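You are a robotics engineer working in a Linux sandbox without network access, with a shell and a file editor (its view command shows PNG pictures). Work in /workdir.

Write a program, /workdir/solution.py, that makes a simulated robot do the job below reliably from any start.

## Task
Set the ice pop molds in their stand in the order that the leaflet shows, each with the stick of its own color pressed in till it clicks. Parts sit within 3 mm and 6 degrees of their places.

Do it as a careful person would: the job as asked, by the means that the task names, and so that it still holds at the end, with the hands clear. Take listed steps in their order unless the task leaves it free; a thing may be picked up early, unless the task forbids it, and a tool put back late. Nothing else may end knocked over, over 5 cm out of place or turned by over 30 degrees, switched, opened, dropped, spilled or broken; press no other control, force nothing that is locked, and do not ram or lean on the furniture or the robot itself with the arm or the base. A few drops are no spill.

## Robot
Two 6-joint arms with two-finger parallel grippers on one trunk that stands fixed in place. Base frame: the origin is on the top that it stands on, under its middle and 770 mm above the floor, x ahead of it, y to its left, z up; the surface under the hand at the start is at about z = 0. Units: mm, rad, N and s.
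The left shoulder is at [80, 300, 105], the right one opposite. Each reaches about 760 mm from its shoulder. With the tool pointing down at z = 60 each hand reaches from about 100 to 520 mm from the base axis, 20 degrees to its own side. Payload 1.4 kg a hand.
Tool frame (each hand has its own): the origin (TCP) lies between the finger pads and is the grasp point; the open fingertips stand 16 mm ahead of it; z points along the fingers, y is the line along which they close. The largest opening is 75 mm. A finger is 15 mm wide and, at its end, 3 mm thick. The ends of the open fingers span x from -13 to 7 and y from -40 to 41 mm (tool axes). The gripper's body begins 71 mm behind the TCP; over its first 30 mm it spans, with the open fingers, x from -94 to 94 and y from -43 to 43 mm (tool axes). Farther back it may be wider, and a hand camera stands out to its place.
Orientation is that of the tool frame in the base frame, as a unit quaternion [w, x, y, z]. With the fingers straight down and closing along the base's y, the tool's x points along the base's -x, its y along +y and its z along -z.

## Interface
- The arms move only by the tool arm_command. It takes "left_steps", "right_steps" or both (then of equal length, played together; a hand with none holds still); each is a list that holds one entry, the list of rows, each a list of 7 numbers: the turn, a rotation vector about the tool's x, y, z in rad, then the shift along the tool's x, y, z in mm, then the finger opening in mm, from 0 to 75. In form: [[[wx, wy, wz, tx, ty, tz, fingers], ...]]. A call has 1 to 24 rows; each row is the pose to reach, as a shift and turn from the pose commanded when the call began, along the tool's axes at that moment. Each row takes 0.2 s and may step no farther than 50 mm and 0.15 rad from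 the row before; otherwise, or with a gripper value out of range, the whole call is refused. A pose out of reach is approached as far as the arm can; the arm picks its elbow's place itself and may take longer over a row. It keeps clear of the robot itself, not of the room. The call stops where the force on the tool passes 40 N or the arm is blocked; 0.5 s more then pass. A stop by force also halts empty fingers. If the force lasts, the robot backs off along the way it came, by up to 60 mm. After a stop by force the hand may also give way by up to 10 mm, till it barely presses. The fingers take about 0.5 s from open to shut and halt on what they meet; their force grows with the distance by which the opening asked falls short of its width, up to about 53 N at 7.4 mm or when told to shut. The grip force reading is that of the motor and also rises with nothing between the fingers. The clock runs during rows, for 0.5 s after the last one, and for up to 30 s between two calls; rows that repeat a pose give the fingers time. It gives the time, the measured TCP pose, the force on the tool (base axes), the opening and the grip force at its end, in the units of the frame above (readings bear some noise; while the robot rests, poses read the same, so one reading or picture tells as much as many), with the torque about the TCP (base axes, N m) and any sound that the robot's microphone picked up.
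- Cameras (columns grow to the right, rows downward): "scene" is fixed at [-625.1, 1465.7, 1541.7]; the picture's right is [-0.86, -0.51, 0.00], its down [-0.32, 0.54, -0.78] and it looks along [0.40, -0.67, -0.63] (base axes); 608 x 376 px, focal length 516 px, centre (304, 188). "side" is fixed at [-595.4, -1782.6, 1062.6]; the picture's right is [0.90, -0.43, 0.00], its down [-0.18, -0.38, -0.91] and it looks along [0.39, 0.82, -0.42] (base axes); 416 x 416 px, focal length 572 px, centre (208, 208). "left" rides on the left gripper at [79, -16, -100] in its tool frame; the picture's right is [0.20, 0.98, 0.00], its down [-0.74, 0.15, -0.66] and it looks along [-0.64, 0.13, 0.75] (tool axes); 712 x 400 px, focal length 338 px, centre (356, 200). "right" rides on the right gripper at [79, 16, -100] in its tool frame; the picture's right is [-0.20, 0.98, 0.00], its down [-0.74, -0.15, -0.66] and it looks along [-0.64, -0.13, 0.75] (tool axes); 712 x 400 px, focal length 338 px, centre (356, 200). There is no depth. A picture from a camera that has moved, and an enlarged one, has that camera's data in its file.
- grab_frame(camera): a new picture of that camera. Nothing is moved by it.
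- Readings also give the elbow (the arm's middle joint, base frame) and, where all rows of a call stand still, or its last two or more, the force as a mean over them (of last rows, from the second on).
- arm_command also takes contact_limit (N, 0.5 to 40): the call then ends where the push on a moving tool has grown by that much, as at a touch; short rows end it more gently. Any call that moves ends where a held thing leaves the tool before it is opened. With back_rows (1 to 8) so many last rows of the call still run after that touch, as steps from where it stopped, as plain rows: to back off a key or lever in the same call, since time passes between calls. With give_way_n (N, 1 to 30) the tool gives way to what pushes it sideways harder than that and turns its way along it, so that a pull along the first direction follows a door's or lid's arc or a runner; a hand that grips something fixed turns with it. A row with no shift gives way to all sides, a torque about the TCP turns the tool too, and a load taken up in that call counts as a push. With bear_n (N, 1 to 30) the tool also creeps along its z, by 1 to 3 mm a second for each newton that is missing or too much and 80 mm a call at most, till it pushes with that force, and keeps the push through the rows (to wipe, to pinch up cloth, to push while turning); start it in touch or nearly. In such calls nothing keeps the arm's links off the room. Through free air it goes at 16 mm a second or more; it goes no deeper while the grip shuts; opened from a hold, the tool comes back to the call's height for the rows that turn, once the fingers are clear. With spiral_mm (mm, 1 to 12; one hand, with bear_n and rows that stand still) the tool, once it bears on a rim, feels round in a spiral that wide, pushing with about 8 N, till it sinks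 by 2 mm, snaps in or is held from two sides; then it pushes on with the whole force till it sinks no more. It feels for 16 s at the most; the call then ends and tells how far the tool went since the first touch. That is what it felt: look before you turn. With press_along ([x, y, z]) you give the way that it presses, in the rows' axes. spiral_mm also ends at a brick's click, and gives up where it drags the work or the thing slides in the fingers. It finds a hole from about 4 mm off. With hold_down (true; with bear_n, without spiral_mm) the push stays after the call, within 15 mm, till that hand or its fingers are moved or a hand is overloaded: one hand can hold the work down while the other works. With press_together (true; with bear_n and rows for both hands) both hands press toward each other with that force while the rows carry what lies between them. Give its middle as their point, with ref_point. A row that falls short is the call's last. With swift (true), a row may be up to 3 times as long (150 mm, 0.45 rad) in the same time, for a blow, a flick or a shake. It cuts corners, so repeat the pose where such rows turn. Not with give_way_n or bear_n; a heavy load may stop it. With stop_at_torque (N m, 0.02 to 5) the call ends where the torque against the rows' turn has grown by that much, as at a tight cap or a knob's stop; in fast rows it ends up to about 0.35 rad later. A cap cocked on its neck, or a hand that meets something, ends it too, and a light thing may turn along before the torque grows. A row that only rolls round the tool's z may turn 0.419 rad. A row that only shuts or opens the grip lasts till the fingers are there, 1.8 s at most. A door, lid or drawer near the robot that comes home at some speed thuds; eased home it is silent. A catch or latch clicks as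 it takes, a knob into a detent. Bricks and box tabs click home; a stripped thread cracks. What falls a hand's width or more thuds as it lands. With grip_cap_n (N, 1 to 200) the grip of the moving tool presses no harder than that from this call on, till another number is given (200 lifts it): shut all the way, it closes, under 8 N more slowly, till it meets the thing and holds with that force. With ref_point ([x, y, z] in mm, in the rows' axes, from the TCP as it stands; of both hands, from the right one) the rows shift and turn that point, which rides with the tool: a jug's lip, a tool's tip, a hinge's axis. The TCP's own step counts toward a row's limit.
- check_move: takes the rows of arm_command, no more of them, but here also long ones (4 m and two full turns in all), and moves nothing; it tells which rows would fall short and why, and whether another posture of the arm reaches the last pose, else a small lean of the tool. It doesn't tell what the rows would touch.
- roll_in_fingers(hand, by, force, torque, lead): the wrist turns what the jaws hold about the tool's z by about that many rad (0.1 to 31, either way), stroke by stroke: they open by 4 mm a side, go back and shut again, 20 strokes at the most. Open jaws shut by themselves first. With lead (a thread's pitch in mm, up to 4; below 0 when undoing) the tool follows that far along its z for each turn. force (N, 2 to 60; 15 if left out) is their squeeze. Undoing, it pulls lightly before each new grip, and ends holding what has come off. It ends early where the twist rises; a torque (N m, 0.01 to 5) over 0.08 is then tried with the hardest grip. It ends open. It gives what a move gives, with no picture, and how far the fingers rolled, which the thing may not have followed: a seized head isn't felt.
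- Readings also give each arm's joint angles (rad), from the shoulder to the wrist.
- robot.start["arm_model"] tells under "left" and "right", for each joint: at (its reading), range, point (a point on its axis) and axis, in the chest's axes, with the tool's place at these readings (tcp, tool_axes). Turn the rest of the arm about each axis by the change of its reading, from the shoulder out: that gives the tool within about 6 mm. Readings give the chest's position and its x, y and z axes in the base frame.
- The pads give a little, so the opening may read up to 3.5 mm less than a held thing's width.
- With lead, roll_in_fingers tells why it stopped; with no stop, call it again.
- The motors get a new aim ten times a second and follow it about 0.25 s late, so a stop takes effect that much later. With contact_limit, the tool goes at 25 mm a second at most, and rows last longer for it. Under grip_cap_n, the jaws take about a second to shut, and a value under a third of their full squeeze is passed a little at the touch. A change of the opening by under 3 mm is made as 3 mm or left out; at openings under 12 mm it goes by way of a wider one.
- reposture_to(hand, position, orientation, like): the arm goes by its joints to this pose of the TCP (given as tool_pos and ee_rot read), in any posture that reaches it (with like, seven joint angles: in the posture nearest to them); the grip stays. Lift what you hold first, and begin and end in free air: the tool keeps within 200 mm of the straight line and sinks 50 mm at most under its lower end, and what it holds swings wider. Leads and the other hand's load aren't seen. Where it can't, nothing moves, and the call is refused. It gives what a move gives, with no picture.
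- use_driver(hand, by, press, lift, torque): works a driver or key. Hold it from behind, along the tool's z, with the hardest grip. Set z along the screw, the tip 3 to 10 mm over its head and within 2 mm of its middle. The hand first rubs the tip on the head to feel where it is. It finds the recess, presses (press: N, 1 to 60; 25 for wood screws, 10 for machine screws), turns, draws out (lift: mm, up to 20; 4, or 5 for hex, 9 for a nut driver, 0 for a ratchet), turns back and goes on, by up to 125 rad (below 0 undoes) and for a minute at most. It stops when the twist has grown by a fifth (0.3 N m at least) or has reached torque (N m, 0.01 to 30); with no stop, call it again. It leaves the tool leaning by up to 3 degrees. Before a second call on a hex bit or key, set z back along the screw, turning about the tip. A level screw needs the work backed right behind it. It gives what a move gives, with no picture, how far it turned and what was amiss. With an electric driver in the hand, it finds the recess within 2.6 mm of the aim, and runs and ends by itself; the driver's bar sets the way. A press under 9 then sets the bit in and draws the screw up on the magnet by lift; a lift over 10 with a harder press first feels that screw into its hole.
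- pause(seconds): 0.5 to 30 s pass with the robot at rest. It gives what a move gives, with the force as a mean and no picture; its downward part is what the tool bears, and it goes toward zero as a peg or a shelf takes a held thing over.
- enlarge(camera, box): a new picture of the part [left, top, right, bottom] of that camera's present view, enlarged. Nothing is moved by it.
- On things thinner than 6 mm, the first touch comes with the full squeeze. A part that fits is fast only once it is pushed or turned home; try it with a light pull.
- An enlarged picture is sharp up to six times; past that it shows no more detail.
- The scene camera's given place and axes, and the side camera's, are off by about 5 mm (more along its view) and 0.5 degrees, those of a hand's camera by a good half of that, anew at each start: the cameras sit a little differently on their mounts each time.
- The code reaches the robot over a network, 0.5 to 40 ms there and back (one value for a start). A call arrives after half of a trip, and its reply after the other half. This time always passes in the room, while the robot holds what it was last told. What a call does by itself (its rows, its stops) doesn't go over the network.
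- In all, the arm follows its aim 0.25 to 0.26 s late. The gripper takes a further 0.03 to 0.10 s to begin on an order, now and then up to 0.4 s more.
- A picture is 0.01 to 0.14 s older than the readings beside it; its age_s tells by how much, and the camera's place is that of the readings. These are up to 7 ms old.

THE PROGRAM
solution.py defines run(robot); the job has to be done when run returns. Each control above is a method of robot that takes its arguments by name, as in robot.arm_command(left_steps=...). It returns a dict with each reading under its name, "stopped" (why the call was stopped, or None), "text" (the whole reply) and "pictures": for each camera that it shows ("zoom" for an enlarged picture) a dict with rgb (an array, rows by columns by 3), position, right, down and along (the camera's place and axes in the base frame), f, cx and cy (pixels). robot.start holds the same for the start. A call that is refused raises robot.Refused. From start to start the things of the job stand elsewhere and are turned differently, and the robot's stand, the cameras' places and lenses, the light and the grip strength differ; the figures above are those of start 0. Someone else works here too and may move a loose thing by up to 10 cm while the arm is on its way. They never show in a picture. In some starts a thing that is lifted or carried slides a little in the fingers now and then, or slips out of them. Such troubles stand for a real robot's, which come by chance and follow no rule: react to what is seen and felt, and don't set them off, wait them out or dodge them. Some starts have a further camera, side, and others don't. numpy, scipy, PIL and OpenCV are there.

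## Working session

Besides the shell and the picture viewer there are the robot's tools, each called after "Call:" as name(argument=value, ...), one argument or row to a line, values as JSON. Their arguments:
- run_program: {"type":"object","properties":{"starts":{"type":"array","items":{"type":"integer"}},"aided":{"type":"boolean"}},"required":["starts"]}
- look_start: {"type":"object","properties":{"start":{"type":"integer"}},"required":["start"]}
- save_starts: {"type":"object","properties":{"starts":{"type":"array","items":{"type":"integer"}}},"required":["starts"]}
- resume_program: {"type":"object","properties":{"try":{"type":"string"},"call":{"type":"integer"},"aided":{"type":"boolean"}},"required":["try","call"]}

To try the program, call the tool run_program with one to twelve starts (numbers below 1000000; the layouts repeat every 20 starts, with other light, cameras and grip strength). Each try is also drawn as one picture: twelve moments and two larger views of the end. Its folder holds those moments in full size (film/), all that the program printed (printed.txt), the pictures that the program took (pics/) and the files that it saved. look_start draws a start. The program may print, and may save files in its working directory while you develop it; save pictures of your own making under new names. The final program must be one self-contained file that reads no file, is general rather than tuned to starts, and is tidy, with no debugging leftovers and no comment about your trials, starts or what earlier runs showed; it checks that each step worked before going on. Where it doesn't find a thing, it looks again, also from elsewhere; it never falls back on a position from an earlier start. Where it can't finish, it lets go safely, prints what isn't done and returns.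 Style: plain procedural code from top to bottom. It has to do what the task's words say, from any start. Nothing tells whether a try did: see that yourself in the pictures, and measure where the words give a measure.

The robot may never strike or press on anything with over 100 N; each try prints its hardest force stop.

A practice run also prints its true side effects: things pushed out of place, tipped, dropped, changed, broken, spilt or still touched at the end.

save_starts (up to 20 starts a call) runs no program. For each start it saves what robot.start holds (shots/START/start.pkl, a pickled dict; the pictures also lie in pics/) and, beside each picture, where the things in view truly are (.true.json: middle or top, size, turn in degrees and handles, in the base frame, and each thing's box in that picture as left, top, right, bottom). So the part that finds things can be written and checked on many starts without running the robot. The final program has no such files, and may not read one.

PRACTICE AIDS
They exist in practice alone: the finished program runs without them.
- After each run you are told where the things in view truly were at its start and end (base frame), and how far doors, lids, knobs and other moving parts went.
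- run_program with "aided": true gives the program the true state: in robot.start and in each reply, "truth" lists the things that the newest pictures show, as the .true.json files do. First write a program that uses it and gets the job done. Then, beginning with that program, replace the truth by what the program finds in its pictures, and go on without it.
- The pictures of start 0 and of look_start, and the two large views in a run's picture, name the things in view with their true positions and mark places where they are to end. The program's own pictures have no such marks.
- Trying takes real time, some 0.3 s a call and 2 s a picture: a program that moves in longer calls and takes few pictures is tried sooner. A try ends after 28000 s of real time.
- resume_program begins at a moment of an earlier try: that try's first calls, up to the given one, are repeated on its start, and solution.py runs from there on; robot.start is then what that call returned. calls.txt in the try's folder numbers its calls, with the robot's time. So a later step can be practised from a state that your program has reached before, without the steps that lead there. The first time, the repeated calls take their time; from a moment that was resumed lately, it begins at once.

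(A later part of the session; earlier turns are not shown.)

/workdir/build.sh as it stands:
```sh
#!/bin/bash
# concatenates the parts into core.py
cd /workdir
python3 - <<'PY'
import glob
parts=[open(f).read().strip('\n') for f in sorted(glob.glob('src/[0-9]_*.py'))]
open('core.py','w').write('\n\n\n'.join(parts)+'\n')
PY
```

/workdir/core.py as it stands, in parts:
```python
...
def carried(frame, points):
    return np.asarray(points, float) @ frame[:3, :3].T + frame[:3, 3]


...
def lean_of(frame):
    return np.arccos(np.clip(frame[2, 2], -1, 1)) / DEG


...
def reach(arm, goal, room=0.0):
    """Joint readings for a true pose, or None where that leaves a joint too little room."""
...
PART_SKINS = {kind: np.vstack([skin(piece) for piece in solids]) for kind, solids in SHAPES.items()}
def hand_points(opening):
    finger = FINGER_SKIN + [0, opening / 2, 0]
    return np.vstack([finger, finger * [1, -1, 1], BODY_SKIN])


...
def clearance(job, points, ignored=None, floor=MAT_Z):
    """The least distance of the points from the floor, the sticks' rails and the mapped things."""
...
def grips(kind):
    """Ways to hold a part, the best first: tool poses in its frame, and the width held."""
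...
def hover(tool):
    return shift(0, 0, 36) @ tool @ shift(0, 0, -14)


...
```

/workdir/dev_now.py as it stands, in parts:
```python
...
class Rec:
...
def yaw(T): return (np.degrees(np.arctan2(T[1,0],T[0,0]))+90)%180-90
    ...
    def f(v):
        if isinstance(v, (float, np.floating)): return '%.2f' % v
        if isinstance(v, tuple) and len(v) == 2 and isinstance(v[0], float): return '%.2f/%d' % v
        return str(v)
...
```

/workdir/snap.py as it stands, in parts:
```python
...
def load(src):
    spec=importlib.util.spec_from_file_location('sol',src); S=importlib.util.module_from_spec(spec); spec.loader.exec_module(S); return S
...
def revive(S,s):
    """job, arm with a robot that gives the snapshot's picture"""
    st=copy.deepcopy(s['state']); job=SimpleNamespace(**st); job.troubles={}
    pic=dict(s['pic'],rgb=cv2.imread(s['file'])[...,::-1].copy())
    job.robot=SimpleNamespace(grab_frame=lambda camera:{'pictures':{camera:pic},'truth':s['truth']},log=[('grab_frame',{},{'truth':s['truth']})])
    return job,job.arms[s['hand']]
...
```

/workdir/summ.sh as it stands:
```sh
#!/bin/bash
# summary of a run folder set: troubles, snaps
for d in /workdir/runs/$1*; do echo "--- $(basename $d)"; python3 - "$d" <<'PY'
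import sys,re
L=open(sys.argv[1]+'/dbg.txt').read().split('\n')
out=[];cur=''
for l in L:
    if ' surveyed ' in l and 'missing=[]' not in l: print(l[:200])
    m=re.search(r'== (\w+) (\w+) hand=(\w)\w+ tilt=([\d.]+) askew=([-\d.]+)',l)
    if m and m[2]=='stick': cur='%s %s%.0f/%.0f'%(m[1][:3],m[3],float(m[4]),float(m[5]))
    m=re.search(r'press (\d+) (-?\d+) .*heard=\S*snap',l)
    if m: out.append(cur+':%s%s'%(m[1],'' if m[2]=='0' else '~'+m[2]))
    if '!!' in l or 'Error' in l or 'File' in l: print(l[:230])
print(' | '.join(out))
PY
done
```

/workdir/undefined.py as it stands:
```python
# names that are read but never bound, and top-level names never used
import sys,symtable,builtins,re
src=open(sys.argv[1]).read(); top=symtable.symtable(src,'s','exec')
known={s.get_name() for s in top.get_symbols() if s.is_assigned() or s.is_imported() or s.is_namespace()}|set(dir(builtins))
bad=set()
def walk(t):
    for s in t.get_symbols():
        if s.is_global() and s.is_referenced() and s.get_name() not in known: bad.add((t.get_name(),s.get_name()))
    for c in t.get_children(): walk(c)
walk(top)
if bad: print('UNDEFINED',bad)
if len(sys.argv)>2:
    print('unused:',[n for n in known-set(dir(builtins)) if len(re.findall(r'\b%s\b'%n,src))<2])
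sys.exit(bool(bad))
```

```bash
cd /workdir; ./summ.sh 056 | cut -c1-230; for s in 78 85; do grep -A12 "DROP .* stick" runs/056_start$s/dbg.txt | grep -v " found " | cut -c1-240; echo; done
```

```text
--- 056_start78
101 t136 !! DROP green mold k=13 n=16 at=[296.8, -71.8, 208.7] truth=([161.0, -123.0, 17.0], -12.0, 85, [-8.0, 42.0])
102 t137 !! seat_part (('green', 'mold'),): Trouble('it slipped out of the fingers') stop=None truth=([161.0, -123.0, 17.0], -12.0, 85, [-8.0, 42.0])
158 t211 !! DROP teal mold k=6 n=14 at=[278.9, 235.3, 200.5] truth=([296.0, 289.0, 53.0], -91.0, 0, [9.0, 97.0])
159 t212 !! seat_part (('teal', 'mold'),): Trouble('it slipped out of the fingers') stop=None truth=([296.0, 289.0, 53.0], -91.0, 0, [9.0, 97.0])
199 t261 !! DROP blue mold k=6 n=14 at=[322.6, 140.4, 219.7] truth=([359.0, 179.0, 53.0], -90.0, 0, [9.0, 97.0])
200 t262 !! seat_part (('blue', 'mold'),): Trouble('it slipped out of the fingers') stop=None truth=([359.0, 179.0, 53.0], -90.0, 0, [9.0, 97.0])
263 t344 !! DROP pink mold k=11 n=22 at=[310.3, 142.1, 220.8] truth=([334.0, 178.0, 53.0], -90.0, 1, [9.0, 98.0])
264 t345 !! seat_part (('pink', 'mold'),): Trouble('it slipped out of the fingers') stop=None truth=([334.0, 178.0, 53.0], -90.0, 1, [9.0, 98.0])
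544 t682 !! DROP pink stick k=5 n=11 at=[239.7, -171.3, 219.4] truth=([250.0, -179.0, 24.0], -105.0, 81, [0.0, 48.0])
545 t683 !! seat_part (('pink', 'stick'),): Trouble('it slipped out of the fingers') stop=None truth=([250.0, -179.0, 24.0], -105.0, 81, [0.0, 48.0])
555 t693 !! seat_part (('pink', 'stick'),): Trouble('no grip suits it') stop=None truth=([250.0, -179.0, 24.0], -105.0, 81, [0.0, 48.0])
563 t708 !! seat_part (('pink', 'stick'),): Trouble('no grip suits it') stop=None truth=([250.0, -179.0, 24.0], -105.0, 81, [0.0, 48.0])
red r35/15:22 | ora r30/0:10 | yel r22/0:22 | gre r20/0:22 | tea r30/15:16 | pur r22/0:22
--- 056_start85
199 t248 !! DROP red stick k=6 n=21 at=[253.7, -248.8, 238.7] truth=([328.0, -275.0, 49.0], 55.0, 105, [5.0, 92.0])
200 t249 !! seat_part (('red', 'stick'),): Trouble('it slipped out of the fingers') stop=None truth=([328.0, -275.0, 49.0], 55.0, 105, [5.0, 92.0])
210 t260 !! seat_part (('red', 'stick'),): Trouble('no grip suits it') stop=None truth=([328.0, -275.0, 49.0], 55.0, 105, [5.0, 92.0])
369 t442 !! DROP blue stick k=3 n=18 at=[303.3, -305.6, 220.6] truth=([314.0, -360.0, 66.0], -90.0, 2, [12.0, 120.0])
370 t443 !! seat_part (('blue', 'stick'),): Trouble('it slipped out of the fingers') stop=None truth=([314.0, -360.0, 66.0], -90.0, 2, [12.0, 120.0])
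497 t596 !! seat_part (('red', 'stick'),): Trouble('no grip suits it') stop=None truth=([328.0, -275.0, 49.0], 55.0, 105, [5.0, 92.0])
ora r30/0:22 | gre r20/0:16 | tea r30/15:16 | blu r22/15:22 | pin r20/0:22~2
--- 056_start93
154 t188 !! seat_part (('purple', 'mold'),): Trouble('it slipped out of the fingers') stop=stopped in row 4 (left hand): the held thing left the tool; the comman truth=([237.0, 304.0, 53.0], -91.0, 0, [9.0, 97.0])
173 t210 !! seat_part (('purple', 'mold'),): Trouble('it slipped out of the fingers') stop=stopped in row 4 (left hand): the held thing left the tool; the comman truth=([237.0, 299.0, 54.0], -93.0, 4, [9.0, 100.0])
220 t262 !! DROP pink mold k=16 n=22 at=[264.8, -1.5, 223.3] truth=([349.0, 24.0, 116.0], -109.0, 89, [100.0, 131.0])
221 t262 !! seat_part (('pink', 'mold'),): Trouble('it slipped out of the fingers') stop=None truth=([349.0, 24.0, 116.0], -109.0, 89, [100.0, 131.0])
677 t283 !! turning pink mold hand=left tilt=110.00 cost=90 target=[387.6 233.1  24.2] r[ 0. 86.  0.] tool=[378.4 233.1  29.6] r[  0. 156.   0.]
red r32/15:22 | ora r28/0:16 | yel r20/0:16 | gre r20/0:22 | tea r28/15:22 | blu r20/15:16 | pur r20/0:22
--- 056_start96
38 t64 !! DROP red mold k=5 n=9 at=[310.7, 120.9, 207.9] truth=([305.0, 243.0, 31.0], -80.0, 85, [3.0, 59.0])
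39 t65 !! seat_part (('red', 'mold'),): Trouble('it slipped out of the fingers') stop=None truth=([305.0, 243.0, 31.0], -80.0, 85, [3.0, 59.0])
1154 t94 !! seat_part (('red', 'mold'),): Trouble('no grip suits it') stop=None truth=([305.0, 243.0, 31.0], -80.0, 85, [3.0, 59.0])
1342 t421 !! DROP orange stick k=4 n=17 at=[375.2, -233.2, 230.3] truth=([393.0, -286.0, 66.0], -90.0, 0, [13.0, 119.0])
1343 t422 !! seat_part (('orange', 'stick'),): Trouble('it slipped out of the fingers') stop=None truth=([393.0, -286.0, 66.0], -90.0, 0, [13.0, 119.0])
red r35/15:16 | ora r32/0:22~2 | gre r20/0:22 | tea r32/15:22~2 | blu r25/15:22 | pur r25/0:16 | pin r20/0:22
544 t682 !! DROP pink stick k=5 n=11 at=[239.7, -171.3, 219.4] truth=([250.0, -179.0, 24.0], -105.0, 81, [0.0, 48.0])
545 t683 !! seat_part (('pink', 'stick'),): Trouble('it slipped out of the fingers') stop=None truth=([250.0, -179.0, 24.0], -105.0, 81, [0.0, 48.0])
549 t686 close spot=[ 242.5 -171.    75. ]
552 t690 close spot=[ 242.5 -171.    75. ]
555 t693 close spot=[ 242.5 -171.    75. ]
555 t693 free share=0.79 overlap=0.74 views=3 pose=[ 301.7 -189.4   32.6] r[109.  -11.1 125.8] mid=[ 251.  -176.3   24.8] lean=81.46 truth=([250.0, -179.0, 24.0], -105.0, 81, [0.0, 48.0])
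555 t693 rival share=0.23 overlap=0.48 lean=106.05
555 t693 !! seat_part (('pink', 'stick'),): Trouble('no grip suits it') stop=None truth=([250.0, -179.0, 24.0], -105.0, 81, [0.0, 48.0])
560 t702 inspect support=0.79 low={}
563 t708 inspect support=0.78 low={}
563 t708 !! seat_part (('pink', 'stick'),): Trouble('no grip suits it') stop=None truth=([250.0, -179.0, 24.0], -105.0, 81, [0.0, 48.0])

199 t248 !! DROP red stick k=6 n=21 at=[253.7, -248.8, 238.7] truth=([328.0, -275.0, 49.0], 55.0, 105, [5.0, 92.0])
200 t249 !! seat_part (('red', 'stick'),): Trouble('it slipped out of the fingers') stop=None truth=([328.0, -275.0, 49.0], 55.0, 105, [5.0, 92.0])
204 t253 close spot=[ 251.1 -248.6   75. ]
207 t257 close spot=[ 251.1 -248.6   75. ]
210 t260 close spot=[ 251.1 -248.6   75. ]
210 t260 free share=0.75 overlap=0.70 views=3 pose=[ 372.9 -281.2   36.4] r[62.5 89.7 42.5] mid=[ 321.9 -277.5   50.6] lean=105.46 truth=([328.0, -275.0, 49.0], 55.0, 105, [5.0, 92.0])
210 t260 rival share=0.31 overlap=0.61 lean=113.81
210 t260 !! seat_part (('red', 'stick'),): Trouble('no grip suits it') stop=None truth=([328.0, -275.0, 49.0], 55.0, 105, [5.0, 92.0])
214 t265 == orange stick hand=right tilt=30.00 askew=0.00 width=22.00 height=8 flip=0.00 cost=10.00
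--
369 t442 !! DROP blue stick k=3 n=18 at=[303.3, -305.6, 220.6] truth=([314.0, -360.0, 66.0], -90.0, 2, [12.0, 120.0])
370 t443 !! seat_part (('blue', 'stick'),): Trouble('it slipped out of the fingers') stop=None truth=([314.0, -360.0, 66.0], -90.0, 2, [12.0, 120.0])
374 t447 close spot=[ 299.2 -304.9   75. ]
377 t451 close spot=[ 299.2 -304.9   75. ]
380 t454 close spot=[ 299.2 -304.9   75. ]
380 t454 free share=0.93 overlap=0.85 views=3 pose=[ 304.2 -361.2  119.7] r[ 0.6 -2.  -1.2] mid=[ 306.  -360.6   66.7] lean=2.12 truth=([314.0, -360.0, 66.0], -90.0, 2, [12.0, 120.0])
380 t454 rival share=0.24 overlap=0.69 lean=57.24
380 t454 rival share=0.95 overlap=0.85 lean=0.96
382 t454 == blue stick hand=right tilt=22.50 askew=15.00 width=21.78 height=8 flip=0.00 cost=9.50
384 t458 check seen=0.93/73 err=[-8.7 -1.1  1.5] TRUE ([314.0, -360.0, 66.0], -90.0, 2, [12.0, 120.0])
386 t459 check seen=0.90/83 err=[-8.1 -1.   0.6] TRUE ([314.0, -360.0, 66.0], -90.0, 2, [12.0, 120.0])
391 t467 held tight=1.00 best=1.15 change=[0. 0. 0. 0. 0. 0.]
```

View /workdir/runs/056_start78/film.png

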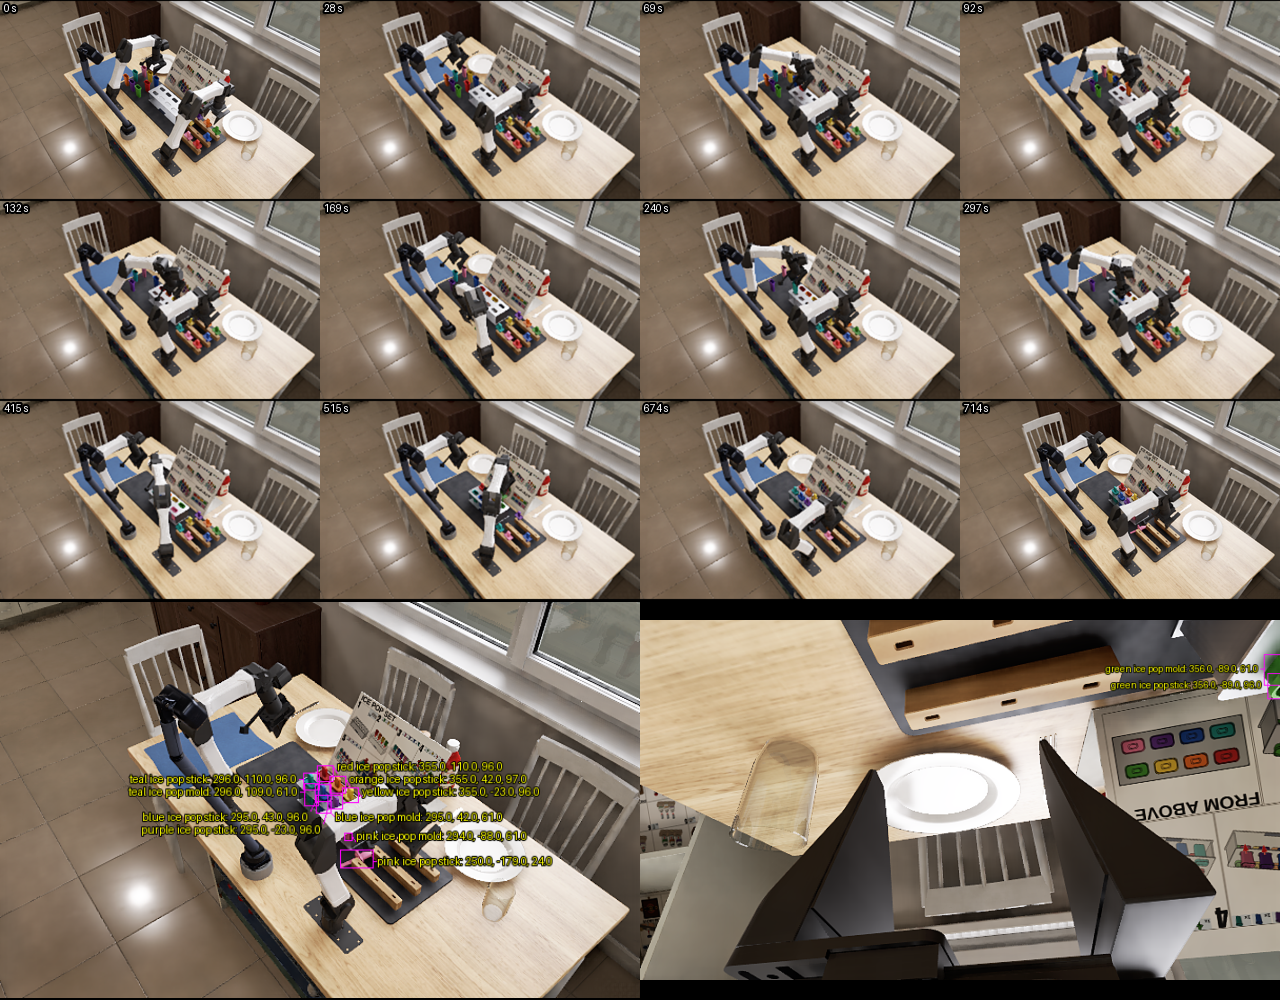

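```bash
cd /workdir; export OMP_NUM_THREADS=1; (python3 snap.py 056_start78 > /tmp/s0.txt 2>&1 & python3 snap.py 056_start85 > /tmp/s1.txt 2>&1; wait); cat /tmp/s0.txt /tmp/s1.txt; ./build.sh; cat core.py devhead.py > dev_now.py; cat > u7.py <<'EOF'
import sys,pickle,cv2,numpy as np,collections
from snap import *
S=load(sys.argv[1]); S.DBG=lambda *a,**k:None
np.set_printoptions(precision=1,suppress=True,linewidth=200)
for run,name in (('056_start78',('pink','stick')),('056_start85',('red','stick'))):
    s=pickle.load(open(f'snaps/{run}.pkl','rb'))[-1]; job,arm=revive(S,s); f=job.things[name]
    print(run,'top',f[:3,3],'x',f[:3,0]*10,'y',f[:3,1]*10,'z',f[:3,2]*10,'tip',S.carried(f,(0,0,-106)),'low',S.carried(f,S.PART_SKINS['stick'])[:,2].min())
    print(' rails',[r[:3,3] for r in job.rails.values()])
    out=[]
    for g in S.grips('stick'):
        tool=f@g.pose
        if tool[2,2]>0.1: continue
        floor=np.clip(S.carried(f,S.PART_SKINS['stick'])[:,2].min(),0,S.MAT_Z)-1
        c=[S.clearance(job,S.carried(t,S.hand_points(g.width+20)),None,floor) for t in (tool,S.hover(tool))]
        c2=S.clearance(job,S.carried(tool,S.hand_points(g.width+20)),name,floor)
        c3=S.clearance(job,S.carried(tool,S.hand_points(g.width+10)),name,floor)
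        r=[a.hand[0] for a in job.arms.values() if all(S.reach(a,t,0.05) is not None for t in (tool,S.hover(tool)))]
        if r: out.append((min(c),c[0],c[1],c2,c3,''.join(r),g.cost,180-S.lean_of(g.pose),S.yaw(g.pose),g.plain,S.carried(tool,S.BODY_SKIN)[:,2].min(),tool[:3,2]))
    for o in sorted(out,key=lambda o:-o[3])[:12]: print('  %.1f tool %.1f hover %.1f noself %.1f narrow %.1f %s cost %d tilt %.0f askew %.0f plain %d body %.0f %s'%o)
    print(len(out))
EOF
python3 u7.py dev_now.py
```

```text
Not done: the pink stick: no grip suits it.
/workdir/runs/056_start78 104
Not done: the red stick: no grip suits it.
/workdir/runs/056_start85 84
056_start78 top [ 301.7 -189.4   32.6] x [-1.3  0.9  9.9] y [-2.6 -9.7  0.5] z [ 9.6 -2.5  1.5] tip [ 200.2 -163.1   16.9] low 9.384768702645335
 rails [array([ 317.1, -204.2,  119. ]), array([ 390.2, -207.4,  119. ]), array([ 391.6, -281.7,  119. ]), array([ 391.7, -356.4,  118.9]), array([ 234.5, -207.2,  119.1]), array([ 316.4, -357. ,  119. ]), array([ 237.3, -356.2,  119. ]), array([ 236.6, -281.8,  119.1]), array([ 318. , -280.6,  119. ]), array([ 391.2, -281.9,  118.7]), array([ 235.3, -281.7,  118.2])]
  0.9 tool 0.9 hover 12.9 noself 0.9 narrow 3.5 lr cost 390 tilt 110 askew 0 plain 1 body 62 [ 0.5 -0.2 -0.9]
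  0.0 tool 0.0 hover 21.6 noself 0.0 narrow 0.0 r cost 40 tilt 60 askew 0 plain 1 body 58 [-0.4  0.1 -0.9]
  0.0 tool 0.0 hover 21.6 noself 0.0 narrow 0.0 r cost 42 tilt 55 askew 15 plain 0 body 40 [-0.4  0.3 -0.9]
  0.0 tool 0.0 hover 22.1 noself 0.0 narrow 0.0 r cost 45 tilt 65 askew 0 plain 0 body 68 [-0.3  0.  -1. ]
  0.0 tool 0.0 hover 22.6 noself 0.0 narrow 0.0 r cost 47 tilt 60 askew 15 plain 0 body 50 [-0.3  0.3 -0.9]
  0.0 tool 0.0 hover 17.3 noself 0.0 narrow 0.0 r cost 48 tilt 55 askew 25 plain 0 body 32 [-0.4  0.4 -0.8]
  0.0 tool 0.0 hover 21.6 noself 0.0 narrow 0.0 r cost 50 tilt 70 askew 0 plain 1 body 77 [-0.2  0.  -1. ]
  0.0 tool 0.0 hover 23.4 noself 0.0 narrow 0.0 r cost 52 tilt 65 askew 15 plain 0 body 60 [-0.2  0.3 -0.9]
  0.0 tool 0.0 hover 18.7 noself 0.0 narrow 0.0 r cost 53 tilt 60 askew 25 plain 0 body 41 [-0.3  0.4 -0.9]
  0.0 tool 0.0 hover 20.6 noself 0.0 narrow 0.0 r cost 55 tilt 75 askew 0 plain 0 body 87 [-0.1 -0.  -1. ]
  0.0 tool 0.0 hover 23.9 noself 0.0 narrow 0.0 r cost 57 tilt 70 askew 15 plain 0 body 69 [-0.1  0.2 -1. ]
  0.0 tool 0.0 hover 19.6 noself 0.0 narrow 0.0 r cost 58 tilt 65 askew 25 plain 0 body 51 [-0.2  0.4 -0.9]
119
056_start85 top [ 372.8 -281.2   36.7] x [-0.3  9.2 -4. ] y [2.6 3.9 8.8] z [ 9.6 -0.8 -2.5] tip [ 270.6 -272.9   63.4] low 19.111415404393902
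 rails [array([ 382.2, -214.2,  119. ]), array([ 385.4, -287.8,  119. ]), array([ 309.5, -213.2,  119. ]), array([ 381.4, -362.5,  119. ]), array([ 228.9, -211. ,  119. ]), array([ 305.3, -361.9,  119. ]), array([ 229.6, -285. ,  119. ]), array([ 229.5, -360. ,  119. ]), array([ 380.2, -288.3,  119.2]), array([ 309.5, -287.3,  118.9]), array([ 228.3, -285.5,  118.3])]
  1.7 tool 1.7 hover 21.6 noself 1.7 narrow 1.6 lr cost 580 tilt 160 askew 90 plain 1 body 16 [ 0.8 -0.2 -0.5]
  1.2 tool 1.2 hover 26.4 noself 1.2 narrow 2.2 r cost 550 tilt 130 askew 90 plain 1 body 77 [ 0.4 -0.4 -0.8]
  1.1 tool 1.1 hover 23.1 noself 1.1 narrow 3.1 r cost 570 tilt 150 askew 90 plain 1 body 38 [ 0.7 -0.3 -0.7]
  1.1 tool 1.1 hover 28.1 noself 1.1 narrow 2.8 r cost 540 tilt 120 askew 90 plain 1 body 90 [ 0.3 -0.4 -0.9]
  0.4 tool 0.4 hover 24.8 noself 0.4 narrow 2.4 r cost 560 tilt 140 askew 90 plain 1 body 59 [ 0.6 -0.3 -0.8]
  0.0 tool 0.0 hover 10.9 noself 0.2 narrow 0.8 r cost 440 tilt 120 askew 90 plain 1 body 77 [ 0.3 -0.4 -0.9]
  0.0 tool 0.0 hover 7.5 noself 0.0 narrow 0.0 r cost 82 tilt 95 askew -15 plain 0 body 30 [-0.   0.8 -0.6]
  0.0 tool 0.0 hover 4.0 noself 0.0 narrow 0.0 r cost 85 tilt 105 askew 0 plain 0 body 16 [ 0.2  0.9 -0.5]
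  0.0 tool 0.0 hover 6.7 noself 0.0 narrow 0.0 r cost 87 tilt 100 askew -15 plain 0 body 36 [ 0.1  0.8 -0.6]
  0.0 tool 0.0 hover 10.3 noself 0.0 narrow 0.0 r cost 88 tilt 95 askew -25 plain 0 body 45 [-0.1  0.7 -0.8]
  0.0 tool 0.0 hover 3.7 noself 0.0 narrow 0.0 r cost 90 tilt 110 askew 0 plain 1 body 21 [ 0.3  0.8 -0.5]
  0.0 tool 0.0 hover 6.0 noself 0.0 narrow 0.0 r cost 92 tilt 105 askew -15 plain 0 body 42 [ 0.2  0.7 -0.7]
76
```

```bash
cd /workdir && ls && ls src && wc -l src/* && cat mkfinal.sh build.sh
```

```text
P.pkl
build.sh
calib.py
calib2.py
calib3.py
calls.py
colstat.py
core.py
core_v2.py
dbg.py
dbgsp.py
dev_A.py
dev_now.py
dev_old.py
dev_v1.py
dev_v2.py
devhead.py
devtail.py
drop.py
e1.py
e2.py
e3.py
e4.py
ed.py
exp1.py
exp_head.py
fake.py
final_v1.py
final_v2.py
fing.py
fing2.py
fit_006_start1.pkl
fit_006_start6.pkl
fit_all.pkl
freeze.py
gen_poses.py
h1.pkl
harvest.py
jl.py
job8.pkl
jobA.pkl
jobB.pkl
job_start4.pkl
job_start6.pkl
kin.py
lab0.pkl
lab1.pkl
lib_motion.py
mk.sh
mkdrop.sh
mkfake.sh
mkfinal.sh
mont.py
mp.py
pics
post1.py
post2.py
post3.py
post4.py
post5.py
post6.py
post7.py
post8.py
post9.py
r24.pkl
rep.py
runs
seq.py
shots
snap.py
snaps
solution.py
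src
src_v1
src_v2
src_v3
src_v4
src_v4pre
src_v5
src_v6
src_v7
src_v8
start0
stat1.py
stat2.py
stat3.py
stat4.py
stat5.py
stat6.py
stat7.py
summ.sh
sv.pkl
svlib.py
t1.py
t10.py
t11.py
t12.py
t13.py
t14.py
t15.py
t16.py
t17.py
t18.py
t19.py
t2.py
t20.py
t21.py
t22.py
t23.py
t24.py
t25.py
t26.py
t27.py
t28.py
t29.py
t3.py
t30.py
t31.py
t32.py
t33.py
t34.py
t35.py
t4.py
t40.py
t41.py
t42.py
t43.py
t44.py
t45.py
t46.py
t47.py
t48.py
t49.py
t5.py
t50.py
t51.py
t52.py
t53.py
t54.py
u1.py
u2.py
u3.py
u4.py
u5.py
u6.py
u7.py
undefined.py
v
vis0.py
1_base.py
2_arm.py
3_see.py
4_map.py
5_move.py
6_survey.py
7_handle.py
  143 src/1_base.py
  135 src/2_arm.py
  317 src/3_see.py
  391 src/4_map.py
  231 src/5_move.py
  201 src/6_survey.py
  582 src/7_handle.py
 2000 total
#!/bin/bash
cd /workdir; ./build.sh; grep -v '^ *DBG(' core.py > solution.py; python3 -c "import solution" && python3 undefined.py solution.py x; grep -n "DBG\|tru(\|terr(\|fmt(" solution.py; awk 'length>100' solution.py; wc solution.py
#!/bin/bash
# concatenates the parts into core.py
cd /workdir
python3 - <<'PY'
import glob
parts=[open(f).read().strip('\n') for f in sorted(glob.glob('src/[0-9]_*.py'))]
open('core.py','w').write('\n\n\n'.join(parts)+'\n')
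PY
```

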